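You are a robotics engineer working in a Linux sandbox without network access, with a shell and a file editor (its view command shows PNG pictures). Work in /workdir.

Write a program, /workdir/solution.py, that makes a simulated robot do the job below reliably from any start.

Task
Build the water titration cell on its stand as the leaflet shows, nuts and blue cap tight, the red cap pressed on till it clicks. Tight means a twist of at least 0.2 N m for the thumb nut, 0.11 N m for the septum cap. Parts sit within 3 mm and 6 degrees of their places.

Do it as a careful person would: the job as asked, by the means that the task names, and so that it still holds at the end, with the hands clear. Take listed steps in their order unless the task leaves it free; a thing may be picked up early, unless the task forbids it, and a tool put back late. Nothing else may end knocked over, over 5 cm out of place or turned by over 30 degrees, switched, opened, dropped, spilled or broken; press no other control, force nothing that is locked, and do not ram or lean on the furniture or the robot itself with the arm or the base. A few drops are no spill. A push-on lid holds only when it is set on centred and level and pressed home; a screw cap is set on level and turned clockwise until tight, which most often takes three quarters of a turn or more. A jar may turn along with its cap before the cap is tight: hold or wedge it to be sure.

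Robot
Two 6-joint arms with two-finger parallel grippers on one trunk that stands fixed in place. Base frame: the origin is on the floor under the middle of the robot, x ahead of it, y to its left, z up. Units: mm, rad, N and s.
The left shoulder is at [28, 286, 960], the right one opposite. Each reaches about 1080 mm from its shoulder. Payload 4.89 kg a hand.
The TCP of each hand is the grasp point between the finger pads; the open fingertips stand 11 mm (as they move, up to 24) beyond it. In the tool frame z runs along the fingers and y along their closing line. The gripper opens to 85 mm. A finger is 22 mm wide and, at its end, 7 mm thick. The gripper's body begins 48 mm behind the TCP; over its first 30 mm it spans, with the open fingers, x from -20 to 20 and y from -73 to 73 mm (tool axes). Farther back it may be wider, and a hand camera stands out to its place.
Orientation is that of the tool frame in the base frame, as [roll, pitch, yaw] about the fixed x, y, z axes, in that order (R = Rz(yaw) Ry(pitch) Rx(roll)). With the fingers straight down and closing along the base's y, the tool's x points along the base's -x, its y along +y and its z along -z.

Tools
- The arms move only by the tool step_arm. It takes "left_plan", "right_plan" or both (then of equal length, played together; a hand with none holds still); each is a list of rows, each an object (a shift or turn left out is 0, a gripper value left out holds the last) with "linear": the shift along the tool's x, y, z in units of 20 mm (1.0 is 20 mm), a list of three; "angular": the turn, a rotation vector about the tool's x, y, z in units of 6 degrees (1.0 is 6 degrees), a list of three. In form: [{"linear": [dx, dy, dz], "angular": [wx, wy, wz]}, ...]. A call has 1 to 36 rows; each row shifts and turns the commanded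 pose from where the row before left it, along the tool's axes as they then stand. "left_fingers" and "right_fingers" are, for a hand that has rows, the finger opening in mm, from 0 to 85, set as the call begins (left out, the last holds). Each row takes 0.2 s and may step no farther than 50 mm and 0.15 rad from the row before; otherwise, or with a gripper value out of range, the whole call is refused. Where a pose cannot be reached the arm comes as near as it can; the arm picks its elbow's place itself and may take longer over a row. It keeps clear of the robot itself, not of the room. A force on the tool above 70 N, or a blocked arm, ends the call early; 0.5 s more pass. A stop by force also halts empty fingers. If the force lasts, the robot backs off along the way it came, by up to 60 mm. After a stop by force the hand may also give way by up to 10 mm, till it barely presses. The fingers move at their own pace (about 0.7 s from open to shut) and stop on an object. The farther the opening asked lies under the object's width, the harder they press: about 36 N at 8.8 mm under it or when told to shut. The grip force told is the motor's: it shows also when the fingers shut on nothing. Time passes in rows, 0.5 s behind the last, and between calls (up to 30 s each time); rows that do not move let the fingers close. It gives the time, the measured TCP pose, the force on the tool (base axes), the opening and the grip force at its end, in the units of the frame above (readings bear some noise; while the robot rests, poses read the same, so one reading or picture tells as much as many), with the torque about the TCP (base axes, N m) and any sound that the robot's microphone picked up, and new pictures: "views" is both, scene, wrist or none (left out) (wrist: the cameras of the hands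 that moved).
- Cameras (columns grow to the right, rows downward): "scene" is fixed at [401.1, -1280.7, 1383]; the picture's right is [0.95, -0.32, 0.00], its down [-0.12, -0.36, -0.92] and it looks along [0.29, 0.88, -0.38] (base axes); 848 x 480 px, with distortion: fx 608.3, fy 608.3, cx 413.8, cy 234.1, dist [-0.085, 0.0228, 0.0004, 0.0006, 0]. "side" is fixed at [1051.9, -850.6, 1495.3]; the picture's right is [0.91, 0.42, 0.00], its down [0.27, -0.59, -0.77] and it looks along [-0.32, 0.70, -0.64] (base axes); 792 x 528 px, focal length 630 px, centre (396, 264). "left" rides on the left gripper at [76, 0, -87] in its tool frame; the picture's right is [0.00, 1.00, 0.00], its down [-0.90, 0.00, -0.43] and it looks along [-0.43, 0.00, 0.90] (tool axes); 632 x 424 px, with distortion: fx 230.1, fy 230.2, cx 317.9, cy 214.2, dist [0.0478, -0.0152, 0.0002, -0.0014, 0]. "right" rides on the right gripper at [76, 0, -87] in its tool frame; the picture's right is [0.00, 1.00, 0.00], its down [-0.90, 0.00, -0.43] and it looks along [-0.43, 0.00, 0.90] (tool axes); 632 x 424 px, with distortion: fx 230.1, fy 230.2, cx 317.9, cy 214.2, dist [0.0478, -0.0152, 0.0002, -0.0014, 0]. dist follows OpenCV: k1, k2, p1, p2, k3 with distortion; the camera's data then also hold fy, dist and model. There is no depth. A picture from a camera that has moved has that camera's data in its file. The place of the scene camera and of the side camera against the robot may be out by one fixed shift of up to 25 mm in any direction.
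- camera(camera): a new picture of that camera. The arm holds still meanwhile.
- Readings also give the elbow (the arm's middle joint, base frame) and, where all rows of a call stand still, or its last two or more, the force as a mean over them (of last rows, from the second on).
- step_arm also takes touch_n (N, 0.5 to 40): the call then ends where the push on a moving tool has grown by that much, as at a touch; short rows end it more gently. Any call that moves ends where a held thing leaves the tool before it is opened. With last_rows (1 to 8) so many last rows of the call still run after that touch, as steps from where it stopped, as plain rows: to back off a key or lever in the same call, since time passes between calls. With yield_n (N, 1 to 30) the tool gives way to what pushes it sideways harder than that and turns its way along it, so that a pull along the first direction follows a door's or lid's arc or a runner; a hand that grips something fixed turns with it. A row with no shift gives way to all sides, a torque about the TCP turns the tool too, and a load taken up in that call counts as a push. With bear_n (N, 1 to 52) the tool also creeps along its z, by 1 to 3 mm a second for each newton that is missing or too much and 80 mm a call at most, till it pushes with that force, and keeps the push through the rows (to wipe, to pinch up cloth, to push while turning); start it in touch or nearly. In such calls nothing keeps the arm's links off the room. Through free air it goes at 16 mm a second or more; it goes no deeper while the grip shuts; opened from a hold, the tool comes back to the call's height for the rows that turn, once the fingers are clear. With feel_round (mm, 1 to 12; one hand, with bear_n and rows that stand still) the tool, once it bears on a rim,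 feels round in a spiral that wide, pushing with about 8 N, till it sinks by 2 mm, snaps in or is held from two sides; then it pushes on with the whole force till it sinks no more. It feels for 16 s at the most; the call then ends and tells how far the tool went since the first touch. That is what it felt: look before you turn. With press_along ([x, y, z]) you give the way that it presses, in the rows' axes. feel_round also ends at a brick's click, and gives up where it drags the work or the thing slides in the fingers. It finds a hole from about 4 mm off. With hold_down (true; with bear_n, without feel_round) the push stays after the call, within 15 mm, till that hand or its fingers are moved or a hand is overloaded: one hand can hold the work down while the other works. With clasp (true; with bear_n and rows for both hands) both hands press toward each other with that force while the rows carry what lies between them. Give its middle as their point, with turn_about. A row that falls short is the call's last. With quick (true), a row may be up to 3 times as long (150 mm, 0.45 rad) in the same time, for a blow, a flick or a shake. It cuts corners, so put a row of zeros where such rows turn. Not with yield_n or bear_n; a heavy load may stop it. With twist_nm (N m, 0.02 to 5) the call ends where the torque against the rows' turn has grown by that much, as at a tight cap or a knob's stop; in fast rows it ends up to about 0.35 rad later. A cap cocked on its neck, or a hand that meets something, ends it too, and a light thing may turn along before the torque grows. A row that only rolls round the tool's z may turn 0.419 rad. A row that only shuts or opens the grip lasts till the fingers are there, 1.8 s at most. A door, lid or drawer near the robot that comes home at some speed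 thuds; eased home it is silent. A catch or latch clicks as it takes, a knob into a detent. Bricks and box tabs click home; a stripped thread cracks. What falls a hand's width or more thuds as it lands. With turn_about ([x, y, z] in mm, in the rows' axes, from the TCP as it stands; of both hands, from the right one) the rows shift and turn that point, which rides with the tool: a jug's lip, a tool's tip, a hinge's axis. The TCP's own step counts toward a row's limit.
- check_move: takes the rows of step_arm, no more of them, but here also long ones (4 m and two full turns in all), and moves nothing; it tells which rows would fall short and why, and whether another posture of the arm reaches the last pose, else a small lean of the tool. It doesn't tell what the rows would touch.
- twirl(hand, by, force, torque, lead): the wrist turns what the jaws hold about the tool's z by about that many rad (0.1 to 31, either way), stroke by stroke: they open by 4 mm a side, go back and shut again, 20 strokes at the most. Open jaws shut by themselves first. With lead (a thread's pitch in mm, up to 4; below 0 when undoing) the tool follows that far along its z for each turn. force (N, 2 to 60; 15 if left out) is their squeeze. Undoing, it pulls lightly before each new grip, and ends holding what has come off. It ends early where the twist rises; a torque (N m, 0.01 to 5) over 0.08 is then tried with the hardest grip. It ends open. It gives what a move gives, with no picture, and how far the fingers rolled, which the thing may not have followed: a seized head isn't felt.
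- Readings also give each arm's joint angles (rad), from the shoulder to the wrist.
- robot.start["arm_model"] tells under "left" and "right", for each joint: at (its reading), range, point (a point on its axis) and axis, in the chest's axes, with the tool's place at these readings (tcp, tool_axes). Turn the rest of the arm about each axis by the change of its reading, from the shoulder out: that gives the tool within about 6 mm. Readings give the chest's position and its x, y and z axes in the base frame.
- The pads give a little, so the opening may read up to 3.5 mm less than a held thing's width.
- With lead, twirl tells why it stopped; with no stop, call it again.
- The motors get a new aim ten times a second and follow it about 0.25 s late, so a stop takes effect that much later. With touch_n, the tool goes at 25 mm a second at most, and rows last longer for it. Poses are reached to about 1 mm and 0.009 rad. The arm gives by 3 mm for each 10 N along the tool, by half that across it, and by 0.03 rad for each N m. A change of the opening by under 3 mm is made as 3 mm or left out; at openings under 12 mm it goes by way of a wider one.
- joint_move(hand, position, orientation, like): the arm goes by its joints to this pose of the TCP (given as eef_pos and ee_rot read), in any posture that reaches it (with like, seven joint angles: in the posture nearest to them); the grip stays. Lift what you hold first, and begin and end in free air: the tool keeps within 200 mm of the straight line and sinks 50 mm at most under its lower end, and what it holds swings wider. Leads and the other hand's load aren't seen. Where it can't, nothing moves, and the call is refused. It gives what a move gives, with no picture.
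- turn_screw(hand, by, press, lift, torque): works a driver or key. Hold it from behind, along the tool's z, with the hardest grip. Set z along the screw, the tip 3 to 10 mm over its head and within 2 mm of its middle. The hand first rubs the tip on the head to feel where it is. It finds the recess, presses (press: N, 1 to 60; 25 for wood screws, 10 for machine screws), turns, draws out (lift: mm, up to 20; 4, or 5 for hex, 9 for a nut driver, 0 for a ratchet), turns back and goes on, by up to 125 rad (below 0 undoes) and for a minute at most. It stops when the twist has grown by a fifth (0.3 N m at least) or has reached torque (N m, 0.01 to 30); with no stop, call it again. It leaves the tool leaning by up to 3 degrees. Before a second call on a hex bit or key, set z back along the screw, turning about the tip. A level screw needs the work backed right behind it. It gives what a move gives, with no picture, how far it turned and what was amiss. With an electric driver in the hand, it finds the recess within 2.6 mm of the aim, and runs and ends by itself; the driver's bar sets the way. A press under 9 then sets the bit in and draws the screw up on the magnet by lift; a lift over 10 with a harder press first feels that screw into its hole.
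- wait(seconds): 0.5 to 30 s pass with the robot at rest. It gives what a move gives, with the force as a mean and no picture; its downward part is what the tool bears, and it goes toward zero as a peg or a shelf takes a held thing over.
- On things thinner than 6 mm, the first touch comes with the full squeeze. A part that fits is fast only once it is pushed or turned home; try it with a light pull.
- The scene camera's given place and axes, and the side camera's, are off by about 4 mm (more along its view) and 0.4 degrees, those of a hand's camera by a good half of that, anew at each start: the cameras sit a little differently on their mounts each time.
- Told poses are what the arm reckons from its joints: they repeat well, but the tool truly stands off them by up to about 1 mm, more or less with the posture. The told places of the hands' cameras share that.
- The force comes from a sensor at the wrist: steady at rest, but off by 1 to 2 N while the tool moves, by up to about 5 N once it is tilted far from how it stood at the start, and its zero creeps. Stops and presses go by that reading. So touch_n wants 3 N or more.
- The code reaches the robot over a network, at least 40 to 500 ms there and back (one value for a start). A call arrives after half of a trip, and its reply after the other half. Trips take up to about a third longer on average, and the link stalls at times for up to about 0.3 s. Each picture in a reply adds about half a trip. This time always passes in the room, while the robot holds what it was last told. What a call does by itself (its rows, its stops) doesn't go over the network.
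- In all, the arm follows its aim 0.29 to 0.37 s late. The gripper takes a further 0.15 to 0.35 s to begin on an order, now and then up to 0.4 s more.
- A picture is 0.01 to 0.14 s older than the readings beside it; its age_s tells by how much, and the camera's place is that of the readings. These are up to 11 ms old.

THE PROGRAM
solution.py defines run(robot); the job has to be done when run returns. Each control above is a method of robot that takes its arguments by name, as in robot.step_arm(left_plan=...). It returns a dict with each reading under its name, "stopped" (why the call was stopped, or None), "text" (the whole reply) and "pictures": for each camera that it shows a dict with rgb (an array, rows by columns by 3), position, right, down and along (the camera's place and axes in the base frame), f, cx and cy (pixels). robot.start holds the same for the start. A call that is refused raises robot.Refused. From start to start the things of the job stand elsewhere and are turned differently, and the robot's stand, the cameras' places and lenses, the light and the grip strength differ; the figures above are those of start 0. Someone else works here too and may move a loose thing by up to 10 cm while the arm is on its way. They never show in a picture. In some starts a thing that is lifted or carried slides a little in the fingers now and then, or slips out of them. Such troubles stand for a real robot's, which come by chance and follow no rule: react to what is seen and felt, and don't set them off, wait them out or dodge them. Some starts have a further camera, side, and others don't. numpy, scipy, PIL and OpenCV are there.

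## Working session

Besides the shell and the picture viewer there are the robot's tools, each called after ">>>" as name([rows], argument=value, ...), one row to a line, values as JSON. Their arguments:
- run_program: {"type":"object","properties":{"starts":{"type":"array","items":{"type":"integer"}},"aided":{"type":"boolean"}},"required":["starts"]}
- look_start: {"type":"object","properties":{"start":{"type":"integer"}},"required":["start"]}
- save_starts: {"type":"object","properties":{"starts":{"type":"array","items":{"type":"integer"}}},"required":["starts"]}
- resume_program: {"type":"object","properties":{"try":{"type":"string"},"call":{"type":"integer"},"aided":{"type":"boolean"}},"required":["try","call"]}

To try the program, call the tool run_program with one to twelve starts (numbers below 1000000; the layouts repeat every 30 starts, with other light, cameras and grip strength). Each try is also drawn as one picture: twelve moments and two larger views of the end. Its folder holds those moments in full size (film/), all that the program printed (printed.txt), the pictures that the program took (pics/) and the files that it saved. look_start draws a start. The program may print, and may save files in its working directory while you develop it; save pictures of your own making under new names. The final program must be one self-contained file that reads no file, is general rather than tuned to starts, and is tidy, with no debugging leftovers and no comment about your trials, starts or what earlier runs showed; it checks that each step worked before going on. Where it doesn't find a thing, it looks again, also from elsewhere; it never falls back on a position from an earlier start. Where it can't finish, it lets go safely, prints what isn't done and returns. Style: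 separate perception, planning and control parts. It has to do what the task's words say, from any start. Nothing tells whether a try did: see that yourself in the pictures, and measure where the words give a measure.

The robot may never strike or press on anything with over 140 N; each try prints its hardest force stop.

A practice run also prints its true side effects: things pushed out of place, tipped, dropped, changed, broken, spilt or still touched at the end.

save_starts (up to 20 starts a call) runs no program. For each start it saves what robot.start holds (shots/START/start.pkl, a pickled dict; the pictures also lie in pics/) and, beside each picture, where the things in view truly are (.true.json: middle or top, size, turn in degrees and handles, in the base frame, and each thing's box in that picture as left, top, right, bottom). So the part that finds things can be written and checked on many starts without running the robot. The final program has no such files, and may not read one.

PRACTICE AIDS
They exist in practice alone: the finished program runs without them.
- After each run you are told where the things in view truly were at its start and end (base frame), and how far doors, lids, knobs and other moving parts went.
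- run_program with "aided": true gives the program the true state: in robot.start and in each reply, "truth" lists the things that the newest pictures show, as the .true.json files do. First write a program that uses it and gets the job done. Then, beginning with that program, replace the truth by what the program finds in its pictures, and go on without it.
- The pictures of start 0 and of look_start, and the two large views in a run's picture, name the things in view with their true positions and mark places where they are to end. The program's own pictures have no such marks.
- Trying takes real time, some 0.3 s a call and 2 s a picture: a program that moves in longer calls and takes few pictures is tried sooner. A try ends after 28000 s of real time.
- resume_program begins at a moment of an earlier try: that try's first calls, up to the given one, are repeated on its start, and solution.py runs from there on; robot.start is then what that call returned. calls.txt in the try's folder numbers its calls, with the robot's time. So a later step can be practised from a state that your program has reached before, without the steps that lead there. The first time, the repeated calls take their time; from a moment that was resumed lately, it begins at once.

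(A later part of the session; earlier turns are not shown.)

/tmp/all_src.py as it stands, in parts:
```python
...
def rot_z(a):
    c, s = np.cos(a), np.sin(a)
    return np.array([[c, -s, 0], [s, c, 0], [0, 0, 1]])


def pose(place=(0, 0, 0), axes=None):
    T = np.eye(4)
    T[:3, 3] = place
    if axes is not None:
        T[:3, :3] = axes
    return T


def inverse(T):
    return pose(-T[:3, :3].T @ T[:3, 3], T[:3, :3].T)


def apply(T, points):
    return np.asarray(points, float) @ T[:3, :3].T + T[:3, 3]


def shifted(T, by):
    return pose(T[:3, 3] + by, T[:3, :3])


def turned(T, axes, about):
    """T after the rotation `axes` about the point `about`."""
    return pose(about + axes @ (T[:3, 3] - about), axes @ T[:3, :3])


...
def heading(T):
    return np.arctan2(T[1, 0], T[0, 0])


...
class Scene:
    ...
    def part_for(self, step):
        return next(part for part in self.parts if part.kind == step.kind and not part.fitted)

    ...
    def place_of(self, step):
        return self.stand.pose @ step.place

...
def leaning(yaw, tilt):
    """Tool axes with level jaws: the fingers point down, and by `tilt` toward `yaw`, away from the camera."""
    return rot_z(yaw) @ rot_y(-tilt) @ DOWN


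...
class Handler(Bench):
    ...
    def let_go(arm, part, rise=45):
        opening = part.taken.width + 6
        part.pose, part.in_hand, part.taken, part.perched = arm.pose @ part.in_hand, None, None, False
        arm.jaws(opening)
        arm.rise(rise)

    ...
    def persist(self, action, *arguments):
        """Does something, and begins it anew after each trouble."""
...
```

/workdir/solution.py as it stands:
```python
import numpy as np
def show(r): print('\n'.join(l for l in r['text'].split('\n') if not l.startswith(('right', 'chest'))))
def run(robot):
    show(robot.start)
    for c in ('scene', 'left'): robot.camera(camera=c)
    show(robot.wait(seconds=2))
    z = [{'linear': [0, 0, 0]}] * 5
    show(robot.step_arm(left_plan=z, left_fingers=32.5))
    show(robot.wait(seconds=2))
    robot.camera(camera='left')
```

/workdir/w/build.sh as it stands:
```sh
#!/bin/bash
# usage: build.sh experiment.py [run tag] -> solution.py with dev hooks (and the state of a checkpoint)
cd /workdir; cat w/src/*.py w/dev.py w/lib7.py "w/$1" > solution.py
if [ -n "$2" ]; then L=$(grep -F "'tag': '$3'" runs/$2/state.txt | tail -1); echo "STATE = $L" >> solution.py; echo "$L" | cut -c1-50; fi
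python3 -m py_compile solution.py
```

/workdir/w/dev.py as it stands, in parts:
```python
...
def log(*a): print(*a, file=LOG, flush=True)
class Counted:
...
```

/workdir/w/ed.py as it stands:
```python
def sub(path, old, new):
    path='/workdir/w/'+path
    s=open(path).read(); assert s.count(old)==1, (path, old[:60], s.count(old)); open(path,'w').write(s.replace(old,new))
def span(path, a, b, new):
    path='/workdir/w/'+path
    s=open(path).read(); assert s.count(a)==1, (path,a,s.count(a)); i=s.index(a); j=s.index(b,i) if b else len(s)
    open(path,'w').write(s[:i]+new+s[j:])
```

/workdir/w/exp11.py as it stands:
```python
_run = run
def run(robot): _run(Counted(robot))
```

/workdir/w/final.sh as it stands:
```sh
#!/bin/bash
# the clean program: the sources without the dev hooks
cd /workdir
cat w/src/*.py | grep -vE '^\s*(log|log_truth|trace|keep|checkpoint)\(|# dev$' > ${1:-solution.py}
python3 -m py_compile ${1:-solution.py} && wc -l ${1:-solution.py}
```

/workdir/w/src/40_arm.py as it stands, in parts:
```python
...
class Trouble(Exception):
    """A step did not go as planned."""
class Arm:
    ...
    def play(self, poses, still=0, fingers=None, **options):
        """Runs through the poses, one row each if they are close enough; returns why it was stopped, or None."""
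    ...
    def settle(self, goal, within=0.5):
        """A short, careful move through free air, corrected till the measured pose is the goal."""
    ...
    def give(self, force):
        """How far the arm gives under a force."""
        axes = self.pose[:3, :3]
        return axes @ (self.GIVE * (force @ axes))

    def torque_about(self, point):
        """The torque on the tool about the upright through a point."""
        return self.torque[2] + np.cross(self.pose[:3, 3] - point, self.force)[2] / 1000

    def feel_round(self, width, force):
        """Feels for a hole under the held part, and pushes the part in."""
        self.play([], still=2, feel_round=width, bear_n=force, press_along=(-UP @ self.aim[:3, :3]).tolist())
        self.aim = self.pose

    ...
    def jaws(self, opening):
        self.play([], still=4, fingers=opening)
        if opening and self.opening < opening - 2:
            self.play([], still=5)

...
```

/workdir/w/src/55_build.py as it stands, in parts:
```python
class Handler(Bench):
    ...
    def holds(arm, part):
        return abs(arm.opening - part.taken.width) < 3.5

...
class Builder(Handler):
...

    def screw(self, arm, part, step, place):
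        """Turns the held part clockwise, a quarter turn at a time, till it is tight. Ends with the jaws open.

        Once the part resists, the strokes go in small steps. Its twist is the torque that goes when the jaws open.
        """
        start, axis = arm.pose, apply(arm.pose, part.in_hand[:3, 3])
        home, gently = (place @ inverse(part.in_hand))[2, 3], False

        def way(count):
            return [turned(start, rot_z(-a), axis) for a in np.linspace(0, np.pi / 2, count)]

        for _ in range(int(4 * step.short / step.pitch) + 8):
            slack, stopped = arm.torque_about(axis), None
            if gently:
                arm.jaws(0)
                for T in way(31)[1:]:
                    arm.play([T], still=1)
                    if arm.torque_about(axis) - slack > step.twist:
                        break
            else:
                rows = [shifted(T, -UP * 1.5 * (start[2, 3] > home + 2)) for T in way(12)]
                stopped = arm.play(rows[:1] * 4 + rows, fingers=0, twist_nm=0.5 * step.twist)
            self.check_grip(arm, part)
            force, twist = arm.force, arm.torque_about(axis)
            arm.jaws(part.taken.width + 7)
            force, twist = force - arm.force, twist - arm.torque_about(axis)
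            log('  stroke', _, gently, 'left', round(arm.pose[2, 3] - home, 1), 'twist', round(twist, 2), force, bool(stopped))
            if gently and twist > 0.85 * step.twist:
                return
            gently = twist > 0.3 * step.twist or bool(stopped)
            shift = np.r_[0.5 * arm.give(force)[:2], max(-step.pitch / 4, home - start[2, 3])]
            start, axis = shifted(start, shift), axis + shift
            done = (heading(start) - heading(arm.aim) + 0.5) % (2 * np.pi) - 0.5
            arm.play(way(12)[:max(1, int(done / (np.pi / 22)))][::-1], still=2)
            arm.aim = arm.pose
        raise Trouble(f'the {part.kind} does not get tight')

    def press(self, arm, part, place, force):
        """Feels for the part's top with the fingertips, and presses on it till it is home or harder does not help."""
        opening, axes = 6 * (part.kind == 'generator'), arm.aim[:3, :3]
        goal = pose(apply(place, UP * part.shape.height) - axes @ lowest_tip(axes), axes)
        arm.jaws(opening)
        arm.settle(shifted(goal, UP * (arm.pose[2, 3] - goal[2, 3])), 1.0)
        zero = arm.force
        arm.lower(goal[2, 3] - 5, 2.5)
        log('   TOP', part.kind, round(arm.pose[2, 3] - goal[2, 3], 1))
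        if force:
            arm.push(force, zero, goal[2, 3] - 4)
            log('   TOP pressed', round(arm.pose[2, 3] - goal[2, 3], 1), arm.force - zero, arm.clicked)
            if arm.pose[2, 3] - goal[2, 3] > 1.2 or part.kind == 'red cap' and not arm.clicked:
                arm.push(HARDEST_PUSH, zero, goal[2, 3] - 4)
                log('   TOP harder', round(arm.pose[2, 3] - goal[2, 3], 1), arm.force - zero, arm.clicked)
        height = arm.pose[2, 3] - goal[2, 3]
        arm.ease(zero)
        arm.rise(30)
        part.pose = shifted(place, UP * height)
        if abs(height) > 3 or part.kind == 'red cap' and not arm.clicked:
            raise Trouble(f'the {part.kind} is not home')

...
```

View /workdir/runs/032_start600/pics/371_right.png

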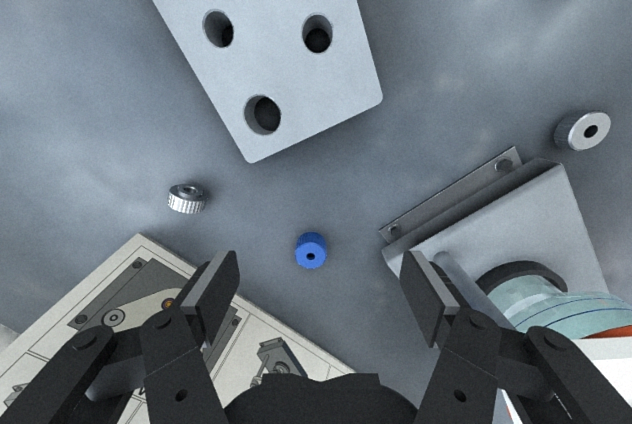

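```bash
cd /workdir/w; cat > /tmp/e.py <<'EOF'
import sys; sys.path.insert(0,'/workdir/w')
from ed import *
span('src/55_build.py', "    def screw(self, arm, part, step, place):", "    def press(self",
'''    def screw(self, arm, part, step, place):
        """Turns the held part clockwise, a quarter turn at a time, till it is tight. Ends with the jaws open.

        Once the part resists, the strokes go in small steps. Its twist is the torque that goes when the jaws open.
        """
        start, axis = arm.pose, apply(arm.pose, part.in_hand[:3, 3])
        home, gently = (place @ inverse(part.in_hand))[2, 3], False

        def way(count):
            return [turned(start, rot_z(-a), axis) for a in np.linspace(0, np.pi / 2, count)]

        for _ in range(int(4 * step.short / step.pitch) + 8):
            stopped = None
            if gently:
                arm.wring(way(31)[1:], axis, step.twist)
            else:
                rows = [shifted(T, -UP * 1.5 * (start[2, 3] > home + 2)) for T in way(12)]
                stopped = arm.play(rows[:1] * 4 + rows, fingers=0, twist_nm=0.5 * step.twist)
            held, force, twist = self.holds(arm, part), arm.force, arm.torque_about(axis)
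            arm.jaws(part.taken.width + 7)
            force, twist = force - arm.force, twist - arm.torque_about(axis)
            log('  stroke', _, gently, 'left', round(arm.pose[2, 3] - home, 1), 'twist', round(twist, 2), force, bool(stopped))
            pushed_aside = np.linalg.norm(force[:2]) > 11
            if gently and held and not pushed_aside and twist > 0.8 * step.twist:
                return
            gently = twist > 0.3 * step.twist or pushed_aside or bool(stopped)
            shift = np.r_[0.5 * arm.give(force)[:2] * (not gently), max(-step.pitch / 4, home - start[2, 3])]
            start, axis = shifted(start, shift), axis + shift
            done = (heading(start) - heading(arm.aim) + 0.5) % (2 * np.pi) - 0.5
            arm.play(way(12)[:max(1, int(done / (np.pi / 22)))][::-1], still=2)
            arm.aim = arm.pose
            if not held:
                raise Trouble(f'the {part.kind} is not in the jaws')
            if gently:
                arm.settle(start, 1.0)
        raise Trouble(f'the {part.kind} does not get tight')

''')
sub('src/40_arm.py', '''    def feel_round(self''', '''    def wring(self, poses, axis, twist):
        """Shuts the jaws and steps through a turn till it takes this twist, stays near it or pushes the hand aside."""
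        slack, zero, last = self.torque_about(axis), self.force, 0
        self.jaws(0)
        for T in poses:
            self.play([T], still=1)
            torque = self.torque_about(axis) - slack
            if torque > twist or min(torque, last) > 0.85 * twist or np.linalg.norm((self.force - zero)[:2]) > 14:
                return
            last = torque

    def feel_round(self''')
EOF
python3 /tmp/e.py; grep -h -E "stroke" /workdir/runs/03[013]_start*/log.txt | python3 -c "
import sys,re,numpy as np
F=[];G=[]
for l in sys.stdin:
    m=re.match(r'\s+stroke (\d+) (\w+) left (\S+) twist (\S+) \[(.*)\] (\w+)',l)
    f=np.array(m.group(5).split(),float); (G if m.group(2)=='True' else F).append((int(m.group(1)),np.hypot(*f[:2]),float(m.group(4)),m.group(6)=='True'))
for n,A in (('fast',F),('gentle',G)):
    A=np.array(A); print(n,len(A),np.percentile(A[:,1],[50,90,99,100])); print(A[A[:,1]>9].round(2))
F=np.array(F); s=F[F[:,3]>0]; print('stopped',len(s),np.percentile(s[:,1],[50,90,99]), np.histogram(s[:,0],bins=[0,1,2,4,8,16,24,40])[0])
"
```

```text
fast 1375 [ 1.00244701  3.70416437  6.03151364 19.8987487 ]
[[24.   13.19  0.09  0.  ]
 [25.    9.02 -0.26  1.  ]
 [26.   19.9   0.33  0.  ]]
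gentle 246 [2.49393258 4.67757718 6.34486674 6.68365918]
[]
stopped 202 [0.54120123 1.17700741 1.99129973] [ 0 17 17 42 62 43 21]
```

```bash
cd /workdir/w; grep -n "def wring" -A11 src/40_arm.py; grep -n "pushed_aside" src/55_build.py; ./final.sh /tmp/clean.py && python3 unused.py; awk 'length>120' /tmp/clean.py; ./build.sh exp11.py 033_start614 done3; grep -n "checkpoint done3" /workdir/runs/033_start614/log.txt /workdir/runs/033_start600/log.txt; sed -n '300,307p' /workdir/runs/033_start614/log.txt | cut -c1-80
```

```text
106:    def wring(self, poses, axis, twist):
107-        """Shuts the jaws and steps through a turn till it takes this twist, stays near it or pushes the hand aside."""
108-        slack, zero, last = self.torque_about(axis), self.force, 0
109-        self.jaws(0)
110-        for T in poses:
111-            self.play([T], still=1)
112-            torque = self.torque_about(axis) - slack
113-            if torque > twist or min(torque, last) > 0.85 * twist or np.linalg.norm((self.force - zero)[:2]) > 14:
114-                return
115-            last = torque
116-
117-    def feel_round(self, width, force):
258:            pushed_aside = np.linalg.norm(force[:2]) > 11
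259:            if gently and held and not pushed_aside and twist > 0.8 * step.twist:
261:            gently = twist > 0.3 * step.twist or pushed_aside or bool(stopped)
2222 /tmp/clean.py
local guesses_in_holder {'views', 'area'}
def run
local edges {'eye'}
undefined set()
{'tag': 'done3', 'call': 100, 'things': [{'kind': 
/workdir/runs/033_start614/log.txt:153:== checkpoint done3 call 100 cpu 65
/workdir/runs/033_start600/log.txt:216:== checkpoint done3 call 152 cpu 64
   #216 562s l [802.6  87.5 888.6] off [ 0.3 -1.1 -0.6] F [ 1.3 -3.   1.4] T [0.
   #217 564s l [802.2  88.8 888.5] off [-0.1  0.2 -0.7] F [ 0.8 -0.8  1.5] T [ 0
  stroke 23 False left -0.0 twist 0.02 [ 0.45 -2.18 -0.13] False
   #218 568s l [804.8  94.3 888.5] off [ 0.6  0.2 -0.4] F [0.2 0.6 1.1] T [-0.05
   #219 572s l [804.7  83.6 889.5] off [ 2.4 -4.8  0.6] F [ 12.3 -12.3   0.8] T 
   #220 575s l [806.7  80.8 890.8] off [ 4.4 -7.6  1.9] F [ 2.7 -3.2  2.1] T [0.
  stroke 24 False left 2.3 twist 0.09 [ 9.56 -9.09 -1.34] False
   #221 578s l [804.5  92.5 888.4] off [-0.7 -0.6 -0.2] F [-0.1  0.   0.9] T [ 0
```

```bash
cd /workdir/w; cat > exp15.py <<'EOF'
def resume(job):
    step = STEPS[4]; part = job.scene.part_for(step); arm = job.use('left'); arm.aim = arm.pose
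    hold = pose((1.8, 0, 28.64), leaning(0, 15 * DEG))
    place = job.scene.place_of(step)
    up = arm.pose[:3, :3] @ hold[:3, :3].T
    if up[2, 2] < 0.99: hold = pose((1.8, 0, 28.64), leaning(0, -15 * DEG))
    part.in_hand = inverse(hold); part.pose = arm.pose @ part.in_hand
    log('nut', part.pose[:3, 3], part.pose[:3, 2], 'place', place[:3, 3])
    part.taken = Transfer(0, 'left', hold, part.pose, place, 25.5, 35.5)
    def go():
        try: job.screw(arm, part, step, place)
        finally: job.let_go(arm, part); part.sure = True
        job.press(arm, part, place, 0)
    try: go()
    except Trouble as t:
        log('TROUBLE', t); job.persist(job.fit, step)
_run = run
def run(robot): _run(Counted(robot))
EOF
./build.sh exp15.py 033_start614 done3
```

```text
{'tag': 'done3', 'call': 100, 'things': [{'kind': 
```

>>> resume_program(try="033_start614", call=218)

```text
start 614: the program ran to its end; ended at 615 s after 26 calls; force stops 0; side effects: none; picture: runs/035_start614/film.png
truly, at the start (base frame, mm): titration cell middle [881.0, 219.0, 780.0], turned 169.0 degrees; cell stirrer middle [638.0, -68.0, 745.0], turned 21.0 degrees; seal ring middle [822.0, 374.0, 744.0], turned 97.0 degrees; cell cover middle [635.0, 264.0, 752.0], turned 75.0 degrees; septum middle [864.0, -286.0, 771.0], turned -90.0 degrees; electrode bush middle [656.0, -264.0, 752.0], turned 178.0 degrees; bored stopper middle [862.0, -356.0, 751.0], turned -90.0 degrees; indicator electrode middle [912.0, -263.0, 794.0], turned -90.0 degrees; drain tube middle [911.0, -309.0, 788.0], turned -90.0 degrees; generator electrode middle [790.0, -157.0, 783.0], turned 47.0 degrees; drying tube middle [683.0, -344.0, 775.0], turned 139.0 degrees; thumb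 nut middle [873.0, -29.0, 747.0], turned 84.0 degrees; thumb nut middle [920.0, 4.0, 747.0], turned 22.0 degrees; septum cap middle [902.0, 72.0, 750.0], turned -171.0 degrees; drying tube cap middle [594.0, -78.0, 746.0], turned -23.0 degrees
truly, at the end (base frame, mm): titration cell middle [769.0, 19.0, 806.0], turned 153.0 degrees; cell stirrer middle [770.0, 26.0, 775.0], turned -10.0 degrees; seal ring middle [770.0, 19.0, 846.0], turned 66.0 degrees; cell cover middle [769.0, 20.0, 862.0], turned -90.0 degrees; septum middle [864.0, -286.0, 771.0], turned -90.0 degrees; electrode bush middle [656.0, -264.0, 752.0], turned 178.0 degrees; bored stopper middle [862.0, -356.0, 751.0], turned -90.0 degrees; indicator electrode middle [912.0, -263.0, 794.0], turned -90.0 degrees; drain tube middle [911.0, -309.0, 788.0], turned -90.0 degrees; generator electrode middle [790.0, -157.0, 783.0], turned 47.0 degrees; drying tube middle [683.0, -344.0, 775.0], turned 139.0 degrees; thumb nut middle [873.0, -29.0, 747.0], turned 84.0 degrees; thumb nut middle [800.0, 92.0, 868.0], turned 83.0 degrees; septum cap middle [902.0, 72.0, 750.0], turned -171.0 degrees; drying tube cap middle [594.0, -78.0, 746.0], turned -23.0 degrees
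Not done: nut, nut, septum, blue cap, stopper, bush, drain, indicator, generator, drying tube, red cap.
```

```bash
cd /workdir; cut -c1-170 runs/035_start614/log.txt
```

```text
nut [803.46  93.56 860.05] [-0.   -0.01  1.  ] place [800.3   91.95 860.  ]
   #101 572s l [805.   90.4 888.7] off [ 0.9 -1.6  0. ] F [0.6 0.2 2.2] T [-0.19  0.18 -0.16] w 24.0 43.1 {'twist_nm': 0.16, 'fingers': 0.0} stopped in row 12 (left hand)
   #102 574s l [805.   90.4 888.7] off [0. 0. 0.] F [ 0.5 -0.   2. ] T [ 0.01  0.12 -0.02] w 32.8 0.2 {'fingers': 32.5}  
  stroke 0 False left 0.1 twist -0.14 [0.07 0.23 0.17] True
   #103 577s l [804.6  94.9 888.5] off [-0.4  0.7 -0.1] F [0.2 0.  0.7] T [0.02 0.07 0.01] w 32.8 0.0   
   #104 579s l [805.4  94.7 888.4] off [ 0.8 -0.2 -0.1] F [-0.6  0.9  0.8] T [0.11 0.22 0.05] w 24.0 43.0 {'fingers': 0.0}  
   #105 580s l [805.4  94.4 888.4] off [ 0.4  0.3 -0.2] F [-2.6  3.8  0.8] T [ 0.04 -0.01  0.12] w 24.0 42.2   
   #106 582s l [805.2  94.  888.5] off [ 0.1 -0.  -0.1] F [-2.2  4.1  0.9] T [ 0.09 -0.05  0.15] w 24.0 42.8   
   #107 583s l [805.1  93.7 888.5] off [ 0.  -0.3 -0.1] F [-3.8  4.5  1.8] T [-0.17 -0.02  0.21] w 24.0 42.9   
   #108 584s l [805.4  93.6 888.4] off [ 0.3 -0.3 -0.2] F [0.  0.5 0.8] T [-0.05  0.03  0.32] w 24.0 42.3   
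   #109 586s l [805.7  93.6 888.5] off [ 0.6 -0.2 -0.1] F [-1.   3.4  1.2] T [-0.1   0.03  0.28] w 24.3 42.7   
   #110 587s l [805.7  93.5 888.5] off [ 0.6 -0.2 -0.1] F [2.  0.9 0.8] T [-0.03 -0.08  0.33] w 24.3 43.0   
   #111 588s l [806.1  93.3 888.5] off [ 1.  -0.3 -0.1] F [ 1.7 -0.4  1.6] T [-0.21  0.    0.27] w 24.3 42.4   
   #112 589s l [806.6  92.8 888.5] off [ 1.5 -0.7 -0.1] F [2.7 0.2 1. ] T [-0.08 -0.1   0.27] w 24.8 42.2   
   #113 590s l [807.2  92.6 888.5] off [ 2.1 -0.8 -0.1] F [ 7.5 -3.1  1.4] T [ 0.37 -0.14  0.33] w 24.8 43.0   
   #114 592s l [807.5  92.2 888.6] off [ 2.4 -1.1 -0. ] F [ 6.1 -2.6  1.4] T [ 0.3  -0.05  0.39] w 24.8 42.9   
   #115 594s l [807.5  92.3 888.6] off [ 2.4 -1.  -0. ] F [-0.1 -0.3  1.3] T [0.02 0.   0.  ] w 32.3 0.1 {'fingers': 32.5}  
  stroke 1 True left -0.0 twist 0.39 [ 6.24 -2.26  0.11] False
   #116 596s l [807.5  92.3 888.6] off [ 2.4 -1.  -0. ] F [-0.3 -0.2  1.3] T [ 0.02  0.   -0.01] w 32.3 0.0 {'fingers': 31.5}  
   #117 598s l [805.6  92.3 933.9] off [ 0.5 -1.   0.3] F [-0.4 -0.3  1.2] T [ 0.04 -0.06  0.  ] w 32.3 0.1   
   #118 600s l [805.6  92.3 933.9] off [0. 0. 0.] F [-0.5 -0.3  1. ] T [ 0.01 -0.03 -0.02] w 0.0 34.4 {'fingers': 0.0}  
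   #119 601s l [801.4  92.2 933.6] off [ 0.3  0.5 -0.3] F [-0.1  0.3  1.6] T [-0.04  0.04 -0.03] w 0.0 34.7 {'touch_n': 6}  
   #120 605s l [801.6  92.2 902. ] off [0.5 0.5 6.6] F [0.  0.1 2.5] T [-0.01  0.08 -0.01] w 0.0 34.6 {'touch_n': 4} stopped in row 16 (left hand): touch 
   #121 607s l [801.4  92.2 902. ] off [-0.2  0.   6.9] F [0.4 0.1 1.7] T [-0.01  0.1   0.  ] w 0.0 34.2 {'touch_n': 4} stopped in row 4 (left hand): touch 
   TOP nut 1.9
   #122 608s l [801.5  92.2 902. ] off [-0.  0. -0.] F [0.1 0.4 1.6] T [-0.04  0.08 -0.01] w 0.0 34.3   
   #123 610s l [801.6  92.2 931.7] off [ 0.1  0.  -0.3] F [-0.   0.3  1. ] T [-0.04  0.05 -0.03] w 0.0 34.9   
   #124 615s l [ 399.8  540.3 1099.1] off [-0.2  0.3 -0.9] F [-0.3  0.5  0.7] T [-0.11  0.09  0.01] w 0.0 34.6   
```

```bash
cd /workdir/w; sed -i 's/min(torque, last) > 0.85 \* twist/min(torque, last) > 0.8 * twist/' src/40_arm.py; cat > exp16.py <<'EOF'
def resume(job):
    for a in job.arms.values(): a.aim = a.pose
    job.busy = 'right'
    nuts = [p for p in job.scene.parts if p.kind == 'nut']
    log([p.pose[:3, 3] for p in nuts])
    nuts[0].sure = False
    nuts[0].pose = pose((1020, -300, 740))
    for step in STEPS[4:6]:
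        job.persist(job.fit, step)
_run = run
def run(robot): _run(Counted(robot))
EOF
./build.sh exp16.py 033_start600 done3; grep -E "locate nut|PLAN nut" ../runs/033_start600/log.txt | cut -c1-200
```

```text
{'tag': 'done3', 'call': 152, 'things': [{'kind': 
   locate nut [(0.73, array([ 875., -236.,  748.]), 1.0), (0.7, array([ 773., -176.,  748.]), 1.0)]
   locate nut [(0.7, array([ 773., -176.,  748.]), 1.0), (0.54, array([ 774., -177.,  748.]), -1.0)]
PLAN nut right 5.1 tilt [22, 22] hold [ 0.03  0.   29.21] 35.5
PLAN nut right 2.3 tilt [0, 0] hold [ 0.    0.   26.46] 35.5
```

>>> resume_program(try="032_start600", call=333)

```text
start 600: the program ran to its end; ended at 1768 s after 382 calls; force stops 0; side effects: none; picture: runs/036_start600/film.png
truly, at the start (base frame, mm): titration cell middle [769.0, 54.0, 780.0], turned 117.0 degrees; cell stirrer middle [814.0, -247.0, 745.0], turned -116.0 degrees; seal ring middle [1048.0, 291.0, 744.0], turned 91.0 degrees; cell cover middle [736.0, 237.0, 752.0], turned 3.0 degrees; septum middle [865.0, -424.0, 771.0], turned -105.0 degrees; electrode bush middle [687.0, -181.0, 752.0], turned -177.0 degrees; bored stopper middle [793.0, -457.0, 751.0], turned 2.0 degrees; indicator electrode middle [917.0, -414.0, 794.0], turned -105.0 degrees; drain tube middle [904.0, -459.0, 788.0], turned -105.0 degrees; generator electrode middle [702.0, -257.0, 783.0], turned 89.0 degrees; drying tube middle [997.0, -81.0, 775.0], turned -42.0 degrees; thumb nut middle [876.0, -236.0, 747.0], turned 155.0 degrees; thumb nut middle [773.0, -177.0, 747.0], turned 141.0 degrees; septum cap middle [989.0, -218.0, 750.0], turned -38.0 degrees; drying tube cap middle [712.0, -110.0, 746.0], turned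 175.0 degrees
truly, at the end (base frame, mm): titration cell middle [870.0, -80.0, 806.0], turned 101.0 degrees; cell stirrer middle [870.0, -80.0, 775.0], turned -91.0 degrees; seal ring middle [871.0, -80.0, 846.0], turned 75.0 degrees; cell cover middle [871.0, -80.0, 862.0], turned -90.0 degrees; septum middle [865.0, -424.0, 771.0], turned -105.0 degrees; electrode bush middle [687.0, -181.0, 752.0], turned -177.0 degrees; bored stopper middle [793.0, -457.0, 751.0], turned 2.0 degrees; indicator electrode middle [917.0, -414.0, 794.0], turned -105.0 degrees; drain tube middle [904.0, -459.0, 788.0], turned -105.0 degrees; generator electrode middle [702.0, -257.0, 783.0], turned 89.0 degrees; drying tube middle [752.0, 332.0, 751.0], turned -81.0 degrees; thumb nut middle [1033.0, -320.0, 752.0], turned 117.0 degrees; thumb nut middle [773.0, -177.0, 747.0], turned 141.0 degrees; septum cap middle [989.0, -218.0, 750.0], turned -38.0 degrees; drying tube cap middle [712.0, -110.0, 746.0], turned 175.0 degrees
Trying again, as the nut is not where it was.
Trying again, as the nut is not where it was.
Trying again, as the nut is turned another way than it seemed.
Trying again, as the nut is turned another way than it seemed.
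Trying again, as the nut is not in the jaws.
Trying again, as the nut is not where it was.
Stopped: the nut is not where it was.
Not done: nut, nut, septum, blue cap, stopper, bush, drain, indicator, generator, drying tube, red cap.
```

```bash
cd /workdir; grep -vE "^   (#|shot)" runs/036_start600/log.txt | cut -c1-190 | head -70
```

```text
[array([ 875.69, -236.59,  740.  ]), array([ 773.25, -177.78,  740.  ])]
   locate nut [(0.53, array([ 937., -325.,  775.]), -1.0), (0.46, array([1022., -316.,  748.]), 1.0)]
   locate nut [(0.42, array([ 941., -325.,  775.]), -1.0), (0.31, array([ 940., -324.,  778.]), 1.0)]
   locate nut [(0.42, array([1022., -320.,  748.]), -1.0), (0.38, array([1025., -317.,  748.]), 1.0)]
   locate nut [(0.45, array([ 935., -324.,  774.]), -1.0), (0.37, array([ 967., -319.,  748.]), -1.0)]
   locate drying tube [(0.12, array([ 612., -414.,  751.]), 0.0), (0.07, array([ 615., -424.,  775.]), 1.0)]
   locate nut [(0.47, array([1021., -319.,  748.]), -1.0), (0.42, array([886., -68., 883.]), 1.0)]
   locate nut [(0.44, array([887., -61., 880.]), 1.0), (0.43, array([888., -61., 879.]), -1.0)]
   locate nut [(0.18, array([1001., -235.,  752.]), -0.0), (0.09, array([1005., -244.,  748.]), -1.0)]
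   locate nut [(0.22, array([ 853., -187.,  756.]), -0.0), (0.22, array([ 898., -155.,  883.]), 1.0)]
   locate drying tube [(0.11, array([ 615., -624.,  751.]), -0.0), (0.09, array([ 616., -579.,  751.]), -0.0)]
   locate nut [(0.46, array([886., -65., 880.]), 1.0), (0.42, array([ 886., -104.,  880.]), -1.0)]
   locate nut [(0.51, array([888., -62., 878.]), -1.0), (0.5, array([887., -63., 881.]), 1.0)]
STAGE nut left 5.8 [697.64  97.95 758.5 ] -1.0 0.0 [51, 38] 25.5
   rival 0.04 [1.9 5. ]
   seen nut [ 0.77 -0.05 -1.1 ] 0.17
TROUBLE the nut is not where it was
   locate nut [(0.53, array([982., -52., 752.]), -0.0), (0.5, array([886., -60., 878.]), 1.0)]
   locate nut [(0.25, array([940., -10., 777.]), 0.0), (0.13, array([982.,  -4., 753.]), -0.0)]
   locate nut [(0.48, array([887., -62., 880.]), 1.0), (0.45, array([888., -63., 880.]), -1.0)]
PLAN nut left 5.1 tilt [21, 22] hold [ 0.03  0.   29.21] 35.5
   rival -0.02 [1.3 4.6]
   seen nut [0.38 1.67 0.21] 0.19
TROUBLE the nut is not where it was
   locate nut [(0.52, array([984., -50., 752.]), 0.0), (0.45, array([886., -60., 879.]), -1.0)]
   locate nut [(0.3, array([944., -10., 773.]), -1.0), (0.27, array([941.,  -7., 778.]), -0.0)]
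   locate nut [(0.46, array([887., -62., 880.]), 1.0), (0.46, array([888., -63., 880.]), -1.0)]
   locate nut [(0.36, array([919.,   5., 779.]), 0.0), (0.32, array([884.,   8., 777.]), -0.0)]
   locate drying tube [(0.12, array([ 619., -450.,  751.]), 0.0), (0.06, array([ 620., -412.,  751.]), -0.0)]
   locate nut [(0.42, array([887., -61., 881.]), -1.0), (0.41, array([888., -59., 881.]), 1.0)]
   locate nut [(0.4, array([774., 333., 753.]), 0.0), (0.26, array([774., 336., 748.]), 1.0)]
   locate nut [(0.42, array([887., -62., 880.]), -1.0), (0.41, array([887., -62., 880.]), 1.0)]
   locate nut [(0.34, array([1027., -317.,  748.]), 1.0), (0.3, array([1036., -321.,  748.]), 1.0)]
   locate drying tube [(0.12, array([ 615., -611.,  751.]), 0.0), (0.1, array([ 618., -445.,  751.]), 0.0)]
   locate nut [(0.46, array([774., 333., 753.]), -0.0), (0.42, array([ 938., -326.,  775.]), -1.0)]
   locate nut [(0.45, array([ 936., -323.,  776.]), -1.0), (0.42, array([ 962., -331.,  748.]), -1.0)]
   locate nut [(0.41, array([ 848., -100.,  880.]), -1.0), (0.38, array([848., -62., 880.]), -1.0)]
   locate nut [(0.42, array([885., -98., 879.]), -1.0), (0.41, array([ 848., -100.,  880.]), -1.0)]
PLAN nut right 5.1 tilt [22, 22] hold [ 0.03  0.   29.21] 35.5
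   rival 0.23 [2.  6.9]
   seen nut [  0.47   0.98 -15.81] 0.55
TROUBLE the nut is turned another way than it seemed
STAGE nut left 5.8 [697.64  97.95 758.5 ] -1.0 0.0 [48, 38] 25.5
   rival 0.08 [3.5 6.7]
   seen nut [13.37  6.27 11.99] 0.34
TROUBLE the nut is turned another way than it seemed
PLAN nut left 4.7 tilt [34, 22] hold [ 0.03  0.   29.21] 35.5
   rival -0.03 [1.5 4.5]
   seen nut [-1.55 -1.17 -0.48] 0.41
TROUBLE the nut is not in the jaws
   locate nut [(0.47, array([886., -59., 877.]), 1.0), (0.46, array([885., -60., 880.]), -1.0)]
   locate nut [(0.52, array([884., -63., 879.]), -1.0), (0.5, array([886., -60., 879.]), 1.0)]
STAGE nut left 5.0 [697.64  97.95 758.5 ] -1.0 0.0 [52, 38] 25.5
   rival 0.11 [1.2 5.1]
   seen nut [11.1   5.39  8.76] 0.19
TROUBLE the nut is not where it was
   locate nut [(0.53, array([984., -54., 753.]), 0.0), (0.45, array([ 695., -171.,  748.]), -1.0)]
   locate nut [(0.22, array([941., -12., 778.]), -0.0), (0.13, array([987., -53., 748.]), 1.0)]
   locate nut [(0.17, array([ 689., -201.,  753.]), 0.0), (0.1, array([ 682., -163.,  752.]), -0.0)]
   locate nut [(0.45, array([886., -61., 879.]), 1.0), (0.43, array([848., -62., 877.]), -1.0)]
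   locate drying tube [(0.09, array([ 590., -444.,  751.]), -0.0), (0.03, array([ 615., -564.,  751.]), 0.0)]
   locate nut [(0.45, array([887., -62., 879.]), 1.0), (0.41, array([889., -63., 881.]), -1.0)]
   locate nut [(0.46, array([887., -62., 880.]), 1.0), (0.42, array([887., -62., 881.]), -1.0)]
   locate nut [(0.44, array([887., -62., 882.]), 1.0), (0.42, array([848., -63., 877.]), -1.0)]
   locate nut [(0.46, array([887., -62., 878.]), 1.0), (0.45, array([887., -62., 880.]), -1.0)]
   locate drying tube [(0.09, array([ 590., -443.,  751.]), 0.0), (0.08, array([ 615., -437.,  751.]), 0.0)]
   locate nut [(0.45, array([887., -62., 879.]), 1.0), (0.41, array([889., -63., 881.]), -1.0)]
   locate nut [(0.49, array([774., 333., 753.]), 0.0), (0.27, array([736., 349., 752.]), -0.0)]
STAGE nut left 5.6 [750.94 309.87 740.  ] 0.0 1.0 [38, 52] 25.5
   rival -0.05 [1.  1.9]
```

```bash
cd /workdir/w; cat src/20_view.py; cat show.py | head -40
```

```text
# ======================================================================================================
# Perception
# ======================================================================================================

# Hue (degrees), its spread and the least chroma of each colour, against the bench as the neutral one.
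HUES = {'red': (34, 11, 0.3), 'orange': (50, 10, 0.4), 'pink': (24, 14, 0.17), 'yellow': (75, 14, 0.28),
        'green': (163, 25, 0.2), 'blue': (-117, 18, 0.27), 'purple': (-51, 22, 0.14), 'tan': (58, 14, 0.2)}


def ramp(x, low, high):
    return np.clip((x - low) / (high - low), 0, 1)


def camera_pose(picture):
    axes = np.column_stack([picture[k] for k in ('right', 'down', 'along')])
    return pose(picture['position'], Rotation.from_matrix(axes).as_matrix())


class Camera:
    """What is learned about a camera: the correction of its told pose, and the bench's colour in it."""

    def __init__(self):
        self.mount = np.eye(4)
        self.neutral = None


class View:
    """One picture, less the parts that the boxes in `masked` cover."""

    def __init__(self, picture, camera, masked=()):
        self.told = camera_pose(picture)
        self.camera = camera
        self.focal = np.array([picture['f'], picture.get('fy', picture['f'])])
        self.centre = np.array([picture['cx'], picture['cy']])
        self.dist = np.array(picture.get('dist', np.zeros(5)), float)
        raw = picture['rgb'].astype(np.float32)
        grain = 1.5 * np.median(np.abs(raw - cv2.blur(raw, (3, 3))))
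        self.rgb = cv2.GaussianBlur(raw, (0, 0), 0.7 + 0.08 * min(grain, 6))
        self.floor = 1.5 + 0.25 * grain
        self.slant = slant_field(self.rgb, self.floor)
        self.free = self.uncovered(masked)
        self.clipped = np.float32(self.rgb.max(2) > 250)
        self.glare = np.float32(cv2.erode(self.rgb.min(2), None) > 250)
        if camera.neutral is None:
            camera.neutral = np.median(self.rgb[self.free > 0], axis=0)
        self.tints = {}

    def uncovered(self, boxes):
        free = np.zeros(self.rgb.shape[:2], np.uint8)
        free[4:-4, 4:-4] = 1
        for corners in boxes:
            outline = cv2.convexHull(np.round(self.project(corners)).astype(np.int32))
            cv2.fillConvexPoly(free, outline, 0)
            cv2.polylines(free, [outline], True, 0, 3)
        return free

    def tint(self, colour):
        """How much each pixel has this colour (0 to 1). Black and white are judged against their surroundings."""
        if colour not in self.tints:
            r, g, b = np.log((self.rgb + 8) / (self.camera.neutral + 8)).transpose(2, 0, 1)
            hue = (r - g) / 2 ** 0.5 + 1j * (r + g - 2 * b) / 6 ** 0.5
            if colour in HUES:
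                angle, spread, chroma = HUES[colour]
                off = np.angle(hue * np.exp(-1j * angle * DEG)) / (spread * DEG)
                tint = np.exp(-off ** 4) * ramp(np.abs(hue), 0.4 * chroma, chroma)
            else:
                light = self.rgb.mean(2)
                wide, close = (cv2.resize(cv2.medianBlur(light[::4, ::4].astype(np.uint8), size), light.shape[::-1])
                               for size in (29, 9))
                contrast = np.log((light + 8) / (8.0 + (np.minimum(wide, close) if colour == 'white' else wide)))
                low, high = {'black': (-0.1, -0.45), 'white': (0.1, 0.35), 'metal': (-0.5, -0.1)}[colour]
                tint = ramp(contrast, low, high) * ramp(np.abs(hue), 0.3, 0.2)
            self.tints[colour] = tint.astype(np.float32)
        return self.tints[colour]

    @property
    def frame(self):
        return self.told @ self.camera.mount

    @property
    def eye(self):
        return self.frame[:3, 3]

    def project(self, points):
        frame = self.frame
        p = (points - frame[:3, 3]) @ frame[:3, :3]
        depth = np.maximum(p[..., 2], 1e-2)
        x, y = np.clip(p[..., 0] / depth, -4, 4), np.clip(p[..., 1] / depth, -4, 4)
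        k1, k2, p1, p2, k3 = self.dist
        r2 = np.minimum(x * x + y * y, 3.0)
        gain = 1 + r2 * (k1 + r2 * (k2 + r2 * k3))
        return np.stack([x * gain + 2 * p1 * x * y + p2 * (r2 + 2 * x * x),
                         y * gain + p1 * (r2 + 2 * y * y) + 2 * p2 * x * y], -1) * self.focal + self.centre

    @staticmethod
    def read(image, pixels, how=cv2.INTER_LINEAR):
        grid = pixels.astype(np.float32).reshape(len(pixels), -1, 2)
        return cv2.remap(image, grid, None, how).reshape(pixels.shape[:-1] + image.shape[2:])

    def shows(self, pixels):
        return self.read(self.free, pixels, cv2.INTER_NEAREST) > 0

    def edges(self, shape, T, others=(), spacing=3.0):
        """The edges of a shape at T that face this camera: their points and their normals in the picture."""
        eye = self.eye
        step = spacing * np.linalg.norm(eye - T[:3, 3]) / self.focal[0]
        points, tangents = shape.edges(apply(inverse(T), eye), step)
        points, tangents = apply(T, points), tangents @ T[:3, :3].T
        seen = self.unhidden(points, others) & (np.abs((unit(points - eye) * tangents).sum(1)) < 0.93)
        points, tangents = points[seen], tangents[seen]
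        along = unit(self.project(points + 0.1 * tangents) - self.project(points))
        return points, np.column_stack([-along[:, 1], along[:, 0]])

    def unhidden(self, points, others):
        """Which points none of the `others` (shapes with poses) hides."""
        eye, seen = self.eye, np.ones(len(points), bool)
        sight = unit(points - eye)
        for shape, T in others:
            to_it = apply(T, shape.middle) - eye
            near = seen & (to_it @ to_it - (sight @ to_it) ** 2 < shape.extent ** 2)
            if near.any():
                back = inverse(T)
                seen[near] = ~shape.hides(apply(back, points[near]), apply(back, eye))
        return seen

    def agreement(self, pixels, normals):
        """1 where the picture has an edge with this normal, 0 where it has none, -1 where one crosses."""
        slant = self.read(self.slant, pixels)
        nx, ny = normals[..., 0], normals[..., 1]
        return slant[..., 0] * (nx * nx - ny * ny) + slant[..., 1] * 2 * nx * ny

    def nearest_edges(self, pixels, normals, reach):
        """How far along each normal the likeliest edge lies (px), and how clear it is (0 to 1)."""
        steps = np.arange(-reach - 1, reach + 1.01, 0.5)
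        line = pixels[:, None] + normals[:, None] * steps[:, None]
        colours = self.read(self.rgb, line, cv2.INTER_CUBIC)
        slope = np.linalg.norm(colours[:, 2:] - colours[:, :-2], axis=2)
        before, here, after, steps = slope[:, :-2], slope[:, 1:-1], slope[:, 2:], steps[2:-2]
        fits = np.maximum(self.agreement(line[:, 2:-2], normals[:, None]), 0) * self.shows(line[:, 2:-2])
        merit = (here > before) * (here >= after) * fits * np.sqrt(here) * np.exp(-(steps / reach) ** 2)
        best = np.arange(len(pixels)), merit.argmax(1)
        a, b, c = before[best], here[best], after[best]
        offset = steps[best[1]] + 0.25 * np.clip((a - c) / (a - 2 * b + c - 1e-6), -2, 2)
        return offset, (merit[best] > 0) * fits[best] * np.minimum(b / (6 * self.floor), 1)


class HandView(View):
    """A picture from a hand's camera, less the parts that the hand covers."""

    def __init__(self, picture, camera, tool, opening):
        self.tool, self.opening = tool, opening
        self.boxes = apply(tool, hand_corners(opening)[:12])
        super().__init__(picture, camera, self.boxes)

    def with_fingers(self):
        """The same picture with the fingertips left in, and their frame."""
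        view = copy.copy(self)
        view.free = self.uncovered(self.boxes[4:])
        return view, self.tool @ pose(axes=rot_x(np.pi / 2))


def slant_field(rgb, floor):
    """The direction of the colour gradient as a doubled angle, fading where it is weaker than `floor`."""
    gx, gy = (cv2.Sobel(rgb, cv2.CV_32F, *order, scale=0.125) for order in ((1, 0), (0, 1)))
    xx, yy, xy = (gx * gx).sum(2), (gy * gy).sum(2), (gx * gy).sum(2)
    return np.dstack([xx - yy, 2 * xy]) / (xx + yy + np.float32(3 * floor ** 2))[..., None]


def edge_match(shape, T, views, shifts=None, others=()):
    """Mean agreement of the pictures with a shape's edges, at T or at each of several shifts from it.

    An edge that is lost in glare counts little against it.
    """
    moves = np.zeros((1, 3)) if shifts is None else shifts
    total, count = np.zeros(len(moves)), np.zeros(len(moves))
    for view in views:
        points, normals = view.edges(shape, T, others)
        if len(points):
            pixels = view.project(points + moves[:, None])
            shown = view.shows(pixels)
            total += (view.agreement(pixels, normals) * shown).sum(1)
            count += (shown * (1 - 0.7 * view.read(view.glare, pixels))).sum(1)
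    match = total / (count + 8)
    return match[0] if shifts is None else match


ON_BENCH = (5, 5, 0, 0, 0, 0)
FLAT = (5, 5, 0, 0, 0, 0.1)
FREE = (4, 4, 4, 0.1, 0.1, 0.1)
MOUNT_DOUBT = np.array([2.5, 2.5, 2.5, 0.005, 0.005, 0.005])


def twist(step):
    return pose(step[:3], Rotation.from_rotvec(step[3:]).as_matrix())


def untwist(T):
    return np.r_[T[:3, 3], Rotation.from_matrix(T[:3, :3]).as_rotvec()]


def edge_equations(view, shape, T, reach, others):
    """Each edge point, the gradient of its picture position along its normal, its offset and its weight."""
    points, normals = view.edges(shape, T, others)
    pixels = view.project(points)
    shown = view.shows(pixels) if len(points) else np.zeros(0, bool)
    if not shown.any():
        return None
    points, normals, pixels = points[shown], normals[shown], pixels[shown]
    offset, weight = view.nearest_edges(pixels, normals, reach)
    gradient = ((view.project(points[:, None] + 0.1 * np.eye(3)) - pixels[:, None]) * normals[:, None]).sum(2) / 0.1
    return points, gradient, offset, weight


def fit(items, reaches=(5, 3, 2, 1.5), others=(), camera=None, axes=np.eye(3)):
    """Moves shapes till their edges lie on those in the pictures, and returns their poses.

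    An item is a shape, a first pose, its views and the doubt about its shifts and turns along `axes` (0: fixed).
    If a camera is given, its mount is corrected along with them.
    """
    poses = [item[1] for item in items]
    doubt = np.concatenate([item[3] for item in items] + [MOUNT_DOUBT * bool(camera)]).astype(float)
    moved = np.zeros(len(doubt))
    for reach in reaches:
        rows, offsets, weights = [], [], []
        for k, (shape, _, views, _) in enumerate(items):
            middle = apply(poses[k], shape.middle)
            for view in views:
                found = edge_equations(view, shape, poses[k], reach, others)
                if found is None:
                    continue
                points, gradient, offset, weight = found
                block = np.zeros((len(points), len(doubt)))
                block[:, 6 * k:6 * k + 6] = np.hstack([gradient @ axes, np.cross(points - middle, gradient) @ axes])
                if view.camera is camera:
                    own = view.frame[:3, :3]
                    block[:, -6:] = -np.hstack([gradient @ own, np.cross(points - view.eye, gradient) @ own])
                rows.append(block * doubt), offsets.append(offset), weights.append(weight)
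        if not rows:
            break
        rows, offsets, weights = np.vstack(rows), np.concatenate(offsets), np.concatenate(weights)
        if camera:
            moved[-6:] = untwist(camera.mount) / MOUNT_DOUBT
        step = np.zeros(len(doubt))
        for _ in range(6):
            weighted = rows * (weights / (1 + ((offsets - rows @ step) / (0.3 * reach)) ** 2) ** 2)[:, None]
            step = np.linalg.solve(weighted.T @ rows + np.eye(len(doubt)), weighted.T @ offsets - moved)
        moved += step
        step = (step * doubt).reshape(-1, 6)
        for k, item in enumerate(items):
            spin = Rotation.from_rotvec(axes @ step[k, 3:]).as_matrix()
            poses[k] = shifted(turned(poses[k], spin, apply(poses[k], item[0].middle)), axes @ step[k, :3])
        if camera:
            camera.mount = camera.mount @ twist(step[-1])
    return poses


def refine(shape, T, views, doubt, **options):
    return fit([(shape, T, views, doubt)], **options)[0]


def colour_match(shape, T, views, others=()):
    """How much of a shape's painted surface has its colour in the pictures."""
    total, count = 0.0, 0.0
    points = apply(T, shape.paint)
    for view in views:
        pixels = view.project(points)
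        seen = view.shows(pixels) & view.unhidden(points, [(shape, T), *others])
        weight = seen / np.linalg.norm(view.eye - T[:3, 3]) ** 2
        tint = view.read(view.tint(shape.colour), pixels)
        washed_out = view.read(view.clipped, pixels) * (1 - tint) * (shape.colour in HUES)
        total, count = total + weight @ tint, count + weight @ (1 - 0.85 * washed_out)
    return total / count if count else 0.0


def likeness(shape, T, views, others=()):
    """How much the pictures look like this shape at T (0 to 1)."""
    match = edge_match(shape, T, views, others=others)
    return match * min(1.0, 0.1 + 1.5 * colour_match(shape, T, views, others)) if shape.colour else match


def clearer(shape, T, rival, views, others=()):
    """By how much the pictures favour a rival pose over T. Clear edges count for a pose, faint ones against it."""
    sums, count = np.zeros(2), 1
    for (k, P), view in itertools.product(enumerate((T, rival)), views):
        points, normals = view.edges(shape, P, others, 1.5)
        pixels = view.project(points)
        shown = view.shows(pixels) if len(points) else np.zeros(0, bool)
        if shown.any():
            pixels, normals = pixels[shown], normals[shown]
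            step = np.linalg.norm(view.read(view.rgb, pixels + normals) - view.read(view.rgb, pixels - normals), axis=1)
            clarity = np.maximum(view.agreement(pixels, normals), 0) * np.minimum(step / (24 * view.floor), 1)
            sums[k] += (clarity - 0.39).sum()
            count += len(pixels) / 2
    return (sums[1] - sums[0]) / count


class Chart:
    """A level grid round a frame's origin, on which pictures are laid out as if seen from straight above."""

    def __init__(self, frame, low, high, cell):
        self.frame, self.low, self.cell = frame, low, cell
        x, y = np.meshgrid(np.arange(low[0], high[0], cell), np.arange(low[1], high[1], cell))
        self.points = apply(frame, np.dstack([x, y, 0 * x]))
        self.points[..., 2] = BENCH

    def vacant(self, others):
        """0 under and close by the `others`, 1 elsewhere."""
        vacant = np.ones(self.points.shape[:2], np.uint8)
        for shape, T in others:
            cells = (apply(inverse(self.frame) @ T, shape.cloud)[:, :2] - self.low) / self.cell
            cv2.fillConvexPoly(vacant, cv2.convexHull(np.round(cells).astype(np.int32)), 0)
        return cv2.erode(vacant, None)

    def drape(self, others):
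        """Lifts the grid onto the tops of the `others`."""
        tops = np.full(self.points.shape[:2], BENCH)
        for shape, T in others:
            points = apply(T, shape.cloud)
            x, y = np.round((apply(inverse(self.frame), points)[:, :2] - self.low) / self.cell).astype(int).T
            on_it = (x >= 0) & (x < tops.shape[1]) & (y >= 0) & (y < tops.shape[0])
            np.maximum.at(tops, (y[on_it], x[on_it]), points[on_it, 2])
        self.points[..., 2] = cv2.morphologyEx(tops, cv2.MORPH_CLOSE, np.ones((3, 3)))

    def blobs(self, views, colour, height, radius):
        """How much of a disc round each grid point, `height` above the bench, has this colour."""
        total, count = 0, 0
        for view in views:
            pixels = view.project(self.points + UP * height)
            weight = view.shows(pixels) * np.float32(300 / np.linalg.norm(self.points - view.eye, axis=2)) ** 3
            total, count = total + view.read(view.tint(colour), pixels) * weight, count + weight
        mean = total / (count + 0.05)
        inside, around = (cv2.GaussianBlur(mean, (0, 0), k * radius / self.cell) for k in (0.5, 1.5))
        return inside - 0.7 * around

    def outlines(self, views, points, tangents, yaws):
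        """The best agreement of a level outline with the pictures at each grid point, and its yaw."""
        slant, count = 0, 0
        for view in views:
            pixels = view.project(self.points + UP * points[:, 2].mean())
            weight = cv2.erode(np.float32(view.shows(pixels)), None)
            weight *= np.float32(300 / np.linalg.norm(self.points - view.eye, axis=2)) ** 2
            slant = slant + slant_field(view.read(view.rgb, pixels), view.floor) * weight[..., None]
            count = count + weight
        slant = slant / (count[..., None] + 0.3 * np.median(count[count > 0]) if count.any() else 1)
        n = int(np.linalg.norm(points[:, :2], axis=1).max() / self.cell) + 2
        scores = []
        for yaw in yaws:
            axes = self.frame[:3, :3].T @ rot_z(yaw)
            (x, y, _), (tx, ty, _) = np.round(axes @ points.T / self.cell).astype(int) + n, axes @ tangents.T
            mask = np.zeros((2, 2 * n + 1, 2 * n + 1), np.float32)
            np.add.at(mask, (0, y, x), ty * ty - tx * tx)
            np.add.at(mask, (1, y, x), -2 * tx * ty)
            scores.append(sum(cv2.filter2D(slant[..., k], -1, mask[k] / len(x), borderType=cv2.BORDER_CONSTANT)
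                              for k in (0, 1)))
        return np.max(scores, 0), np.asarray(yaws)[np.argmax(scores, 0)]

    def peaks(self, score, count, least):
        """The grid indices of the highest peaks."""
        top = (score == maximum_filter(score, int(12 / self.cell) * 2 + 1)) & (score > max(least, 0.35 * score.max()))
        return [tuple(k) for k in np.argwhere(top)[np.argsort(-score[top])[:count]]]


def level_shifts(reach, step):
    line = np.arange(-reach, reach + step / 2, step)
    return np.array(list(itertools.product(line, line, [0.0])))


def best_of(shape, poses, views, shifts, others=()):
    """The best match among these poses, each tried at all the shifts."""
    matches = np.array([edge_match(shape, T, views, shifts, others) for T in poses])
    k, j = np.unravel_index(matches.argmax(), matches.shape)
    return matches[k, j], shifted(poses[k], shifts[j])
"""show.py run:shot[,shot] ... [-r radius px] [-s scale] [-k kinds] [-p] : crops round the fingertips, with the scene's belief drawn"""
from off import *
import argparse
ap=argparse.ArgumentParser(); ap.add_argument('w',nargs='+'); ap.add_argument('-r',type=int,default=100); ap.add_argument('-s',type=int,default=3); ap.add_argument('-k',default=''); ap.add_argument('-p',action='store_true'); ap.add_argument('-c',type=int,default=3); ap.add_argument('-z',type=float,default=45); ap.add_argument('-f',action='store_true'); ap.add_argument('-g',type=float,default=1.0)
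a=ap.parse_args(); ims=[]
for w in a.w:
    run,ns=w.split(':'); D={d['n']:d for d in shots(run)}
    for n in ns.split(','):
        d=D[int(n)] if int(n)>0 else D[max(D)+int(n)]; v=view_of(d); v.raw=(255*(v.raw/255.)**(1/a.g)).astype(np.uint8)
        TH=[(k,d['tool']@ih if ih is not None and not f else T) for k,T,f,ih in d['things']]
        items=[(SHAPES[k],T) for k,T in TH if not a.k or k in a.k.split(',')]
        crop=None if a.f else (apply(d['tool'],(0,0,a.z)),a.r)
        if a.p: ims.append(draw(v,[],a.s,crop))
        if a.k!='none': ims.append(draw(v,items,a.s,crop,others=[(SHAPES[k],T) for k,T in TH]))
sheet(ims,min(a.c,len(ims)),'a.png')
```

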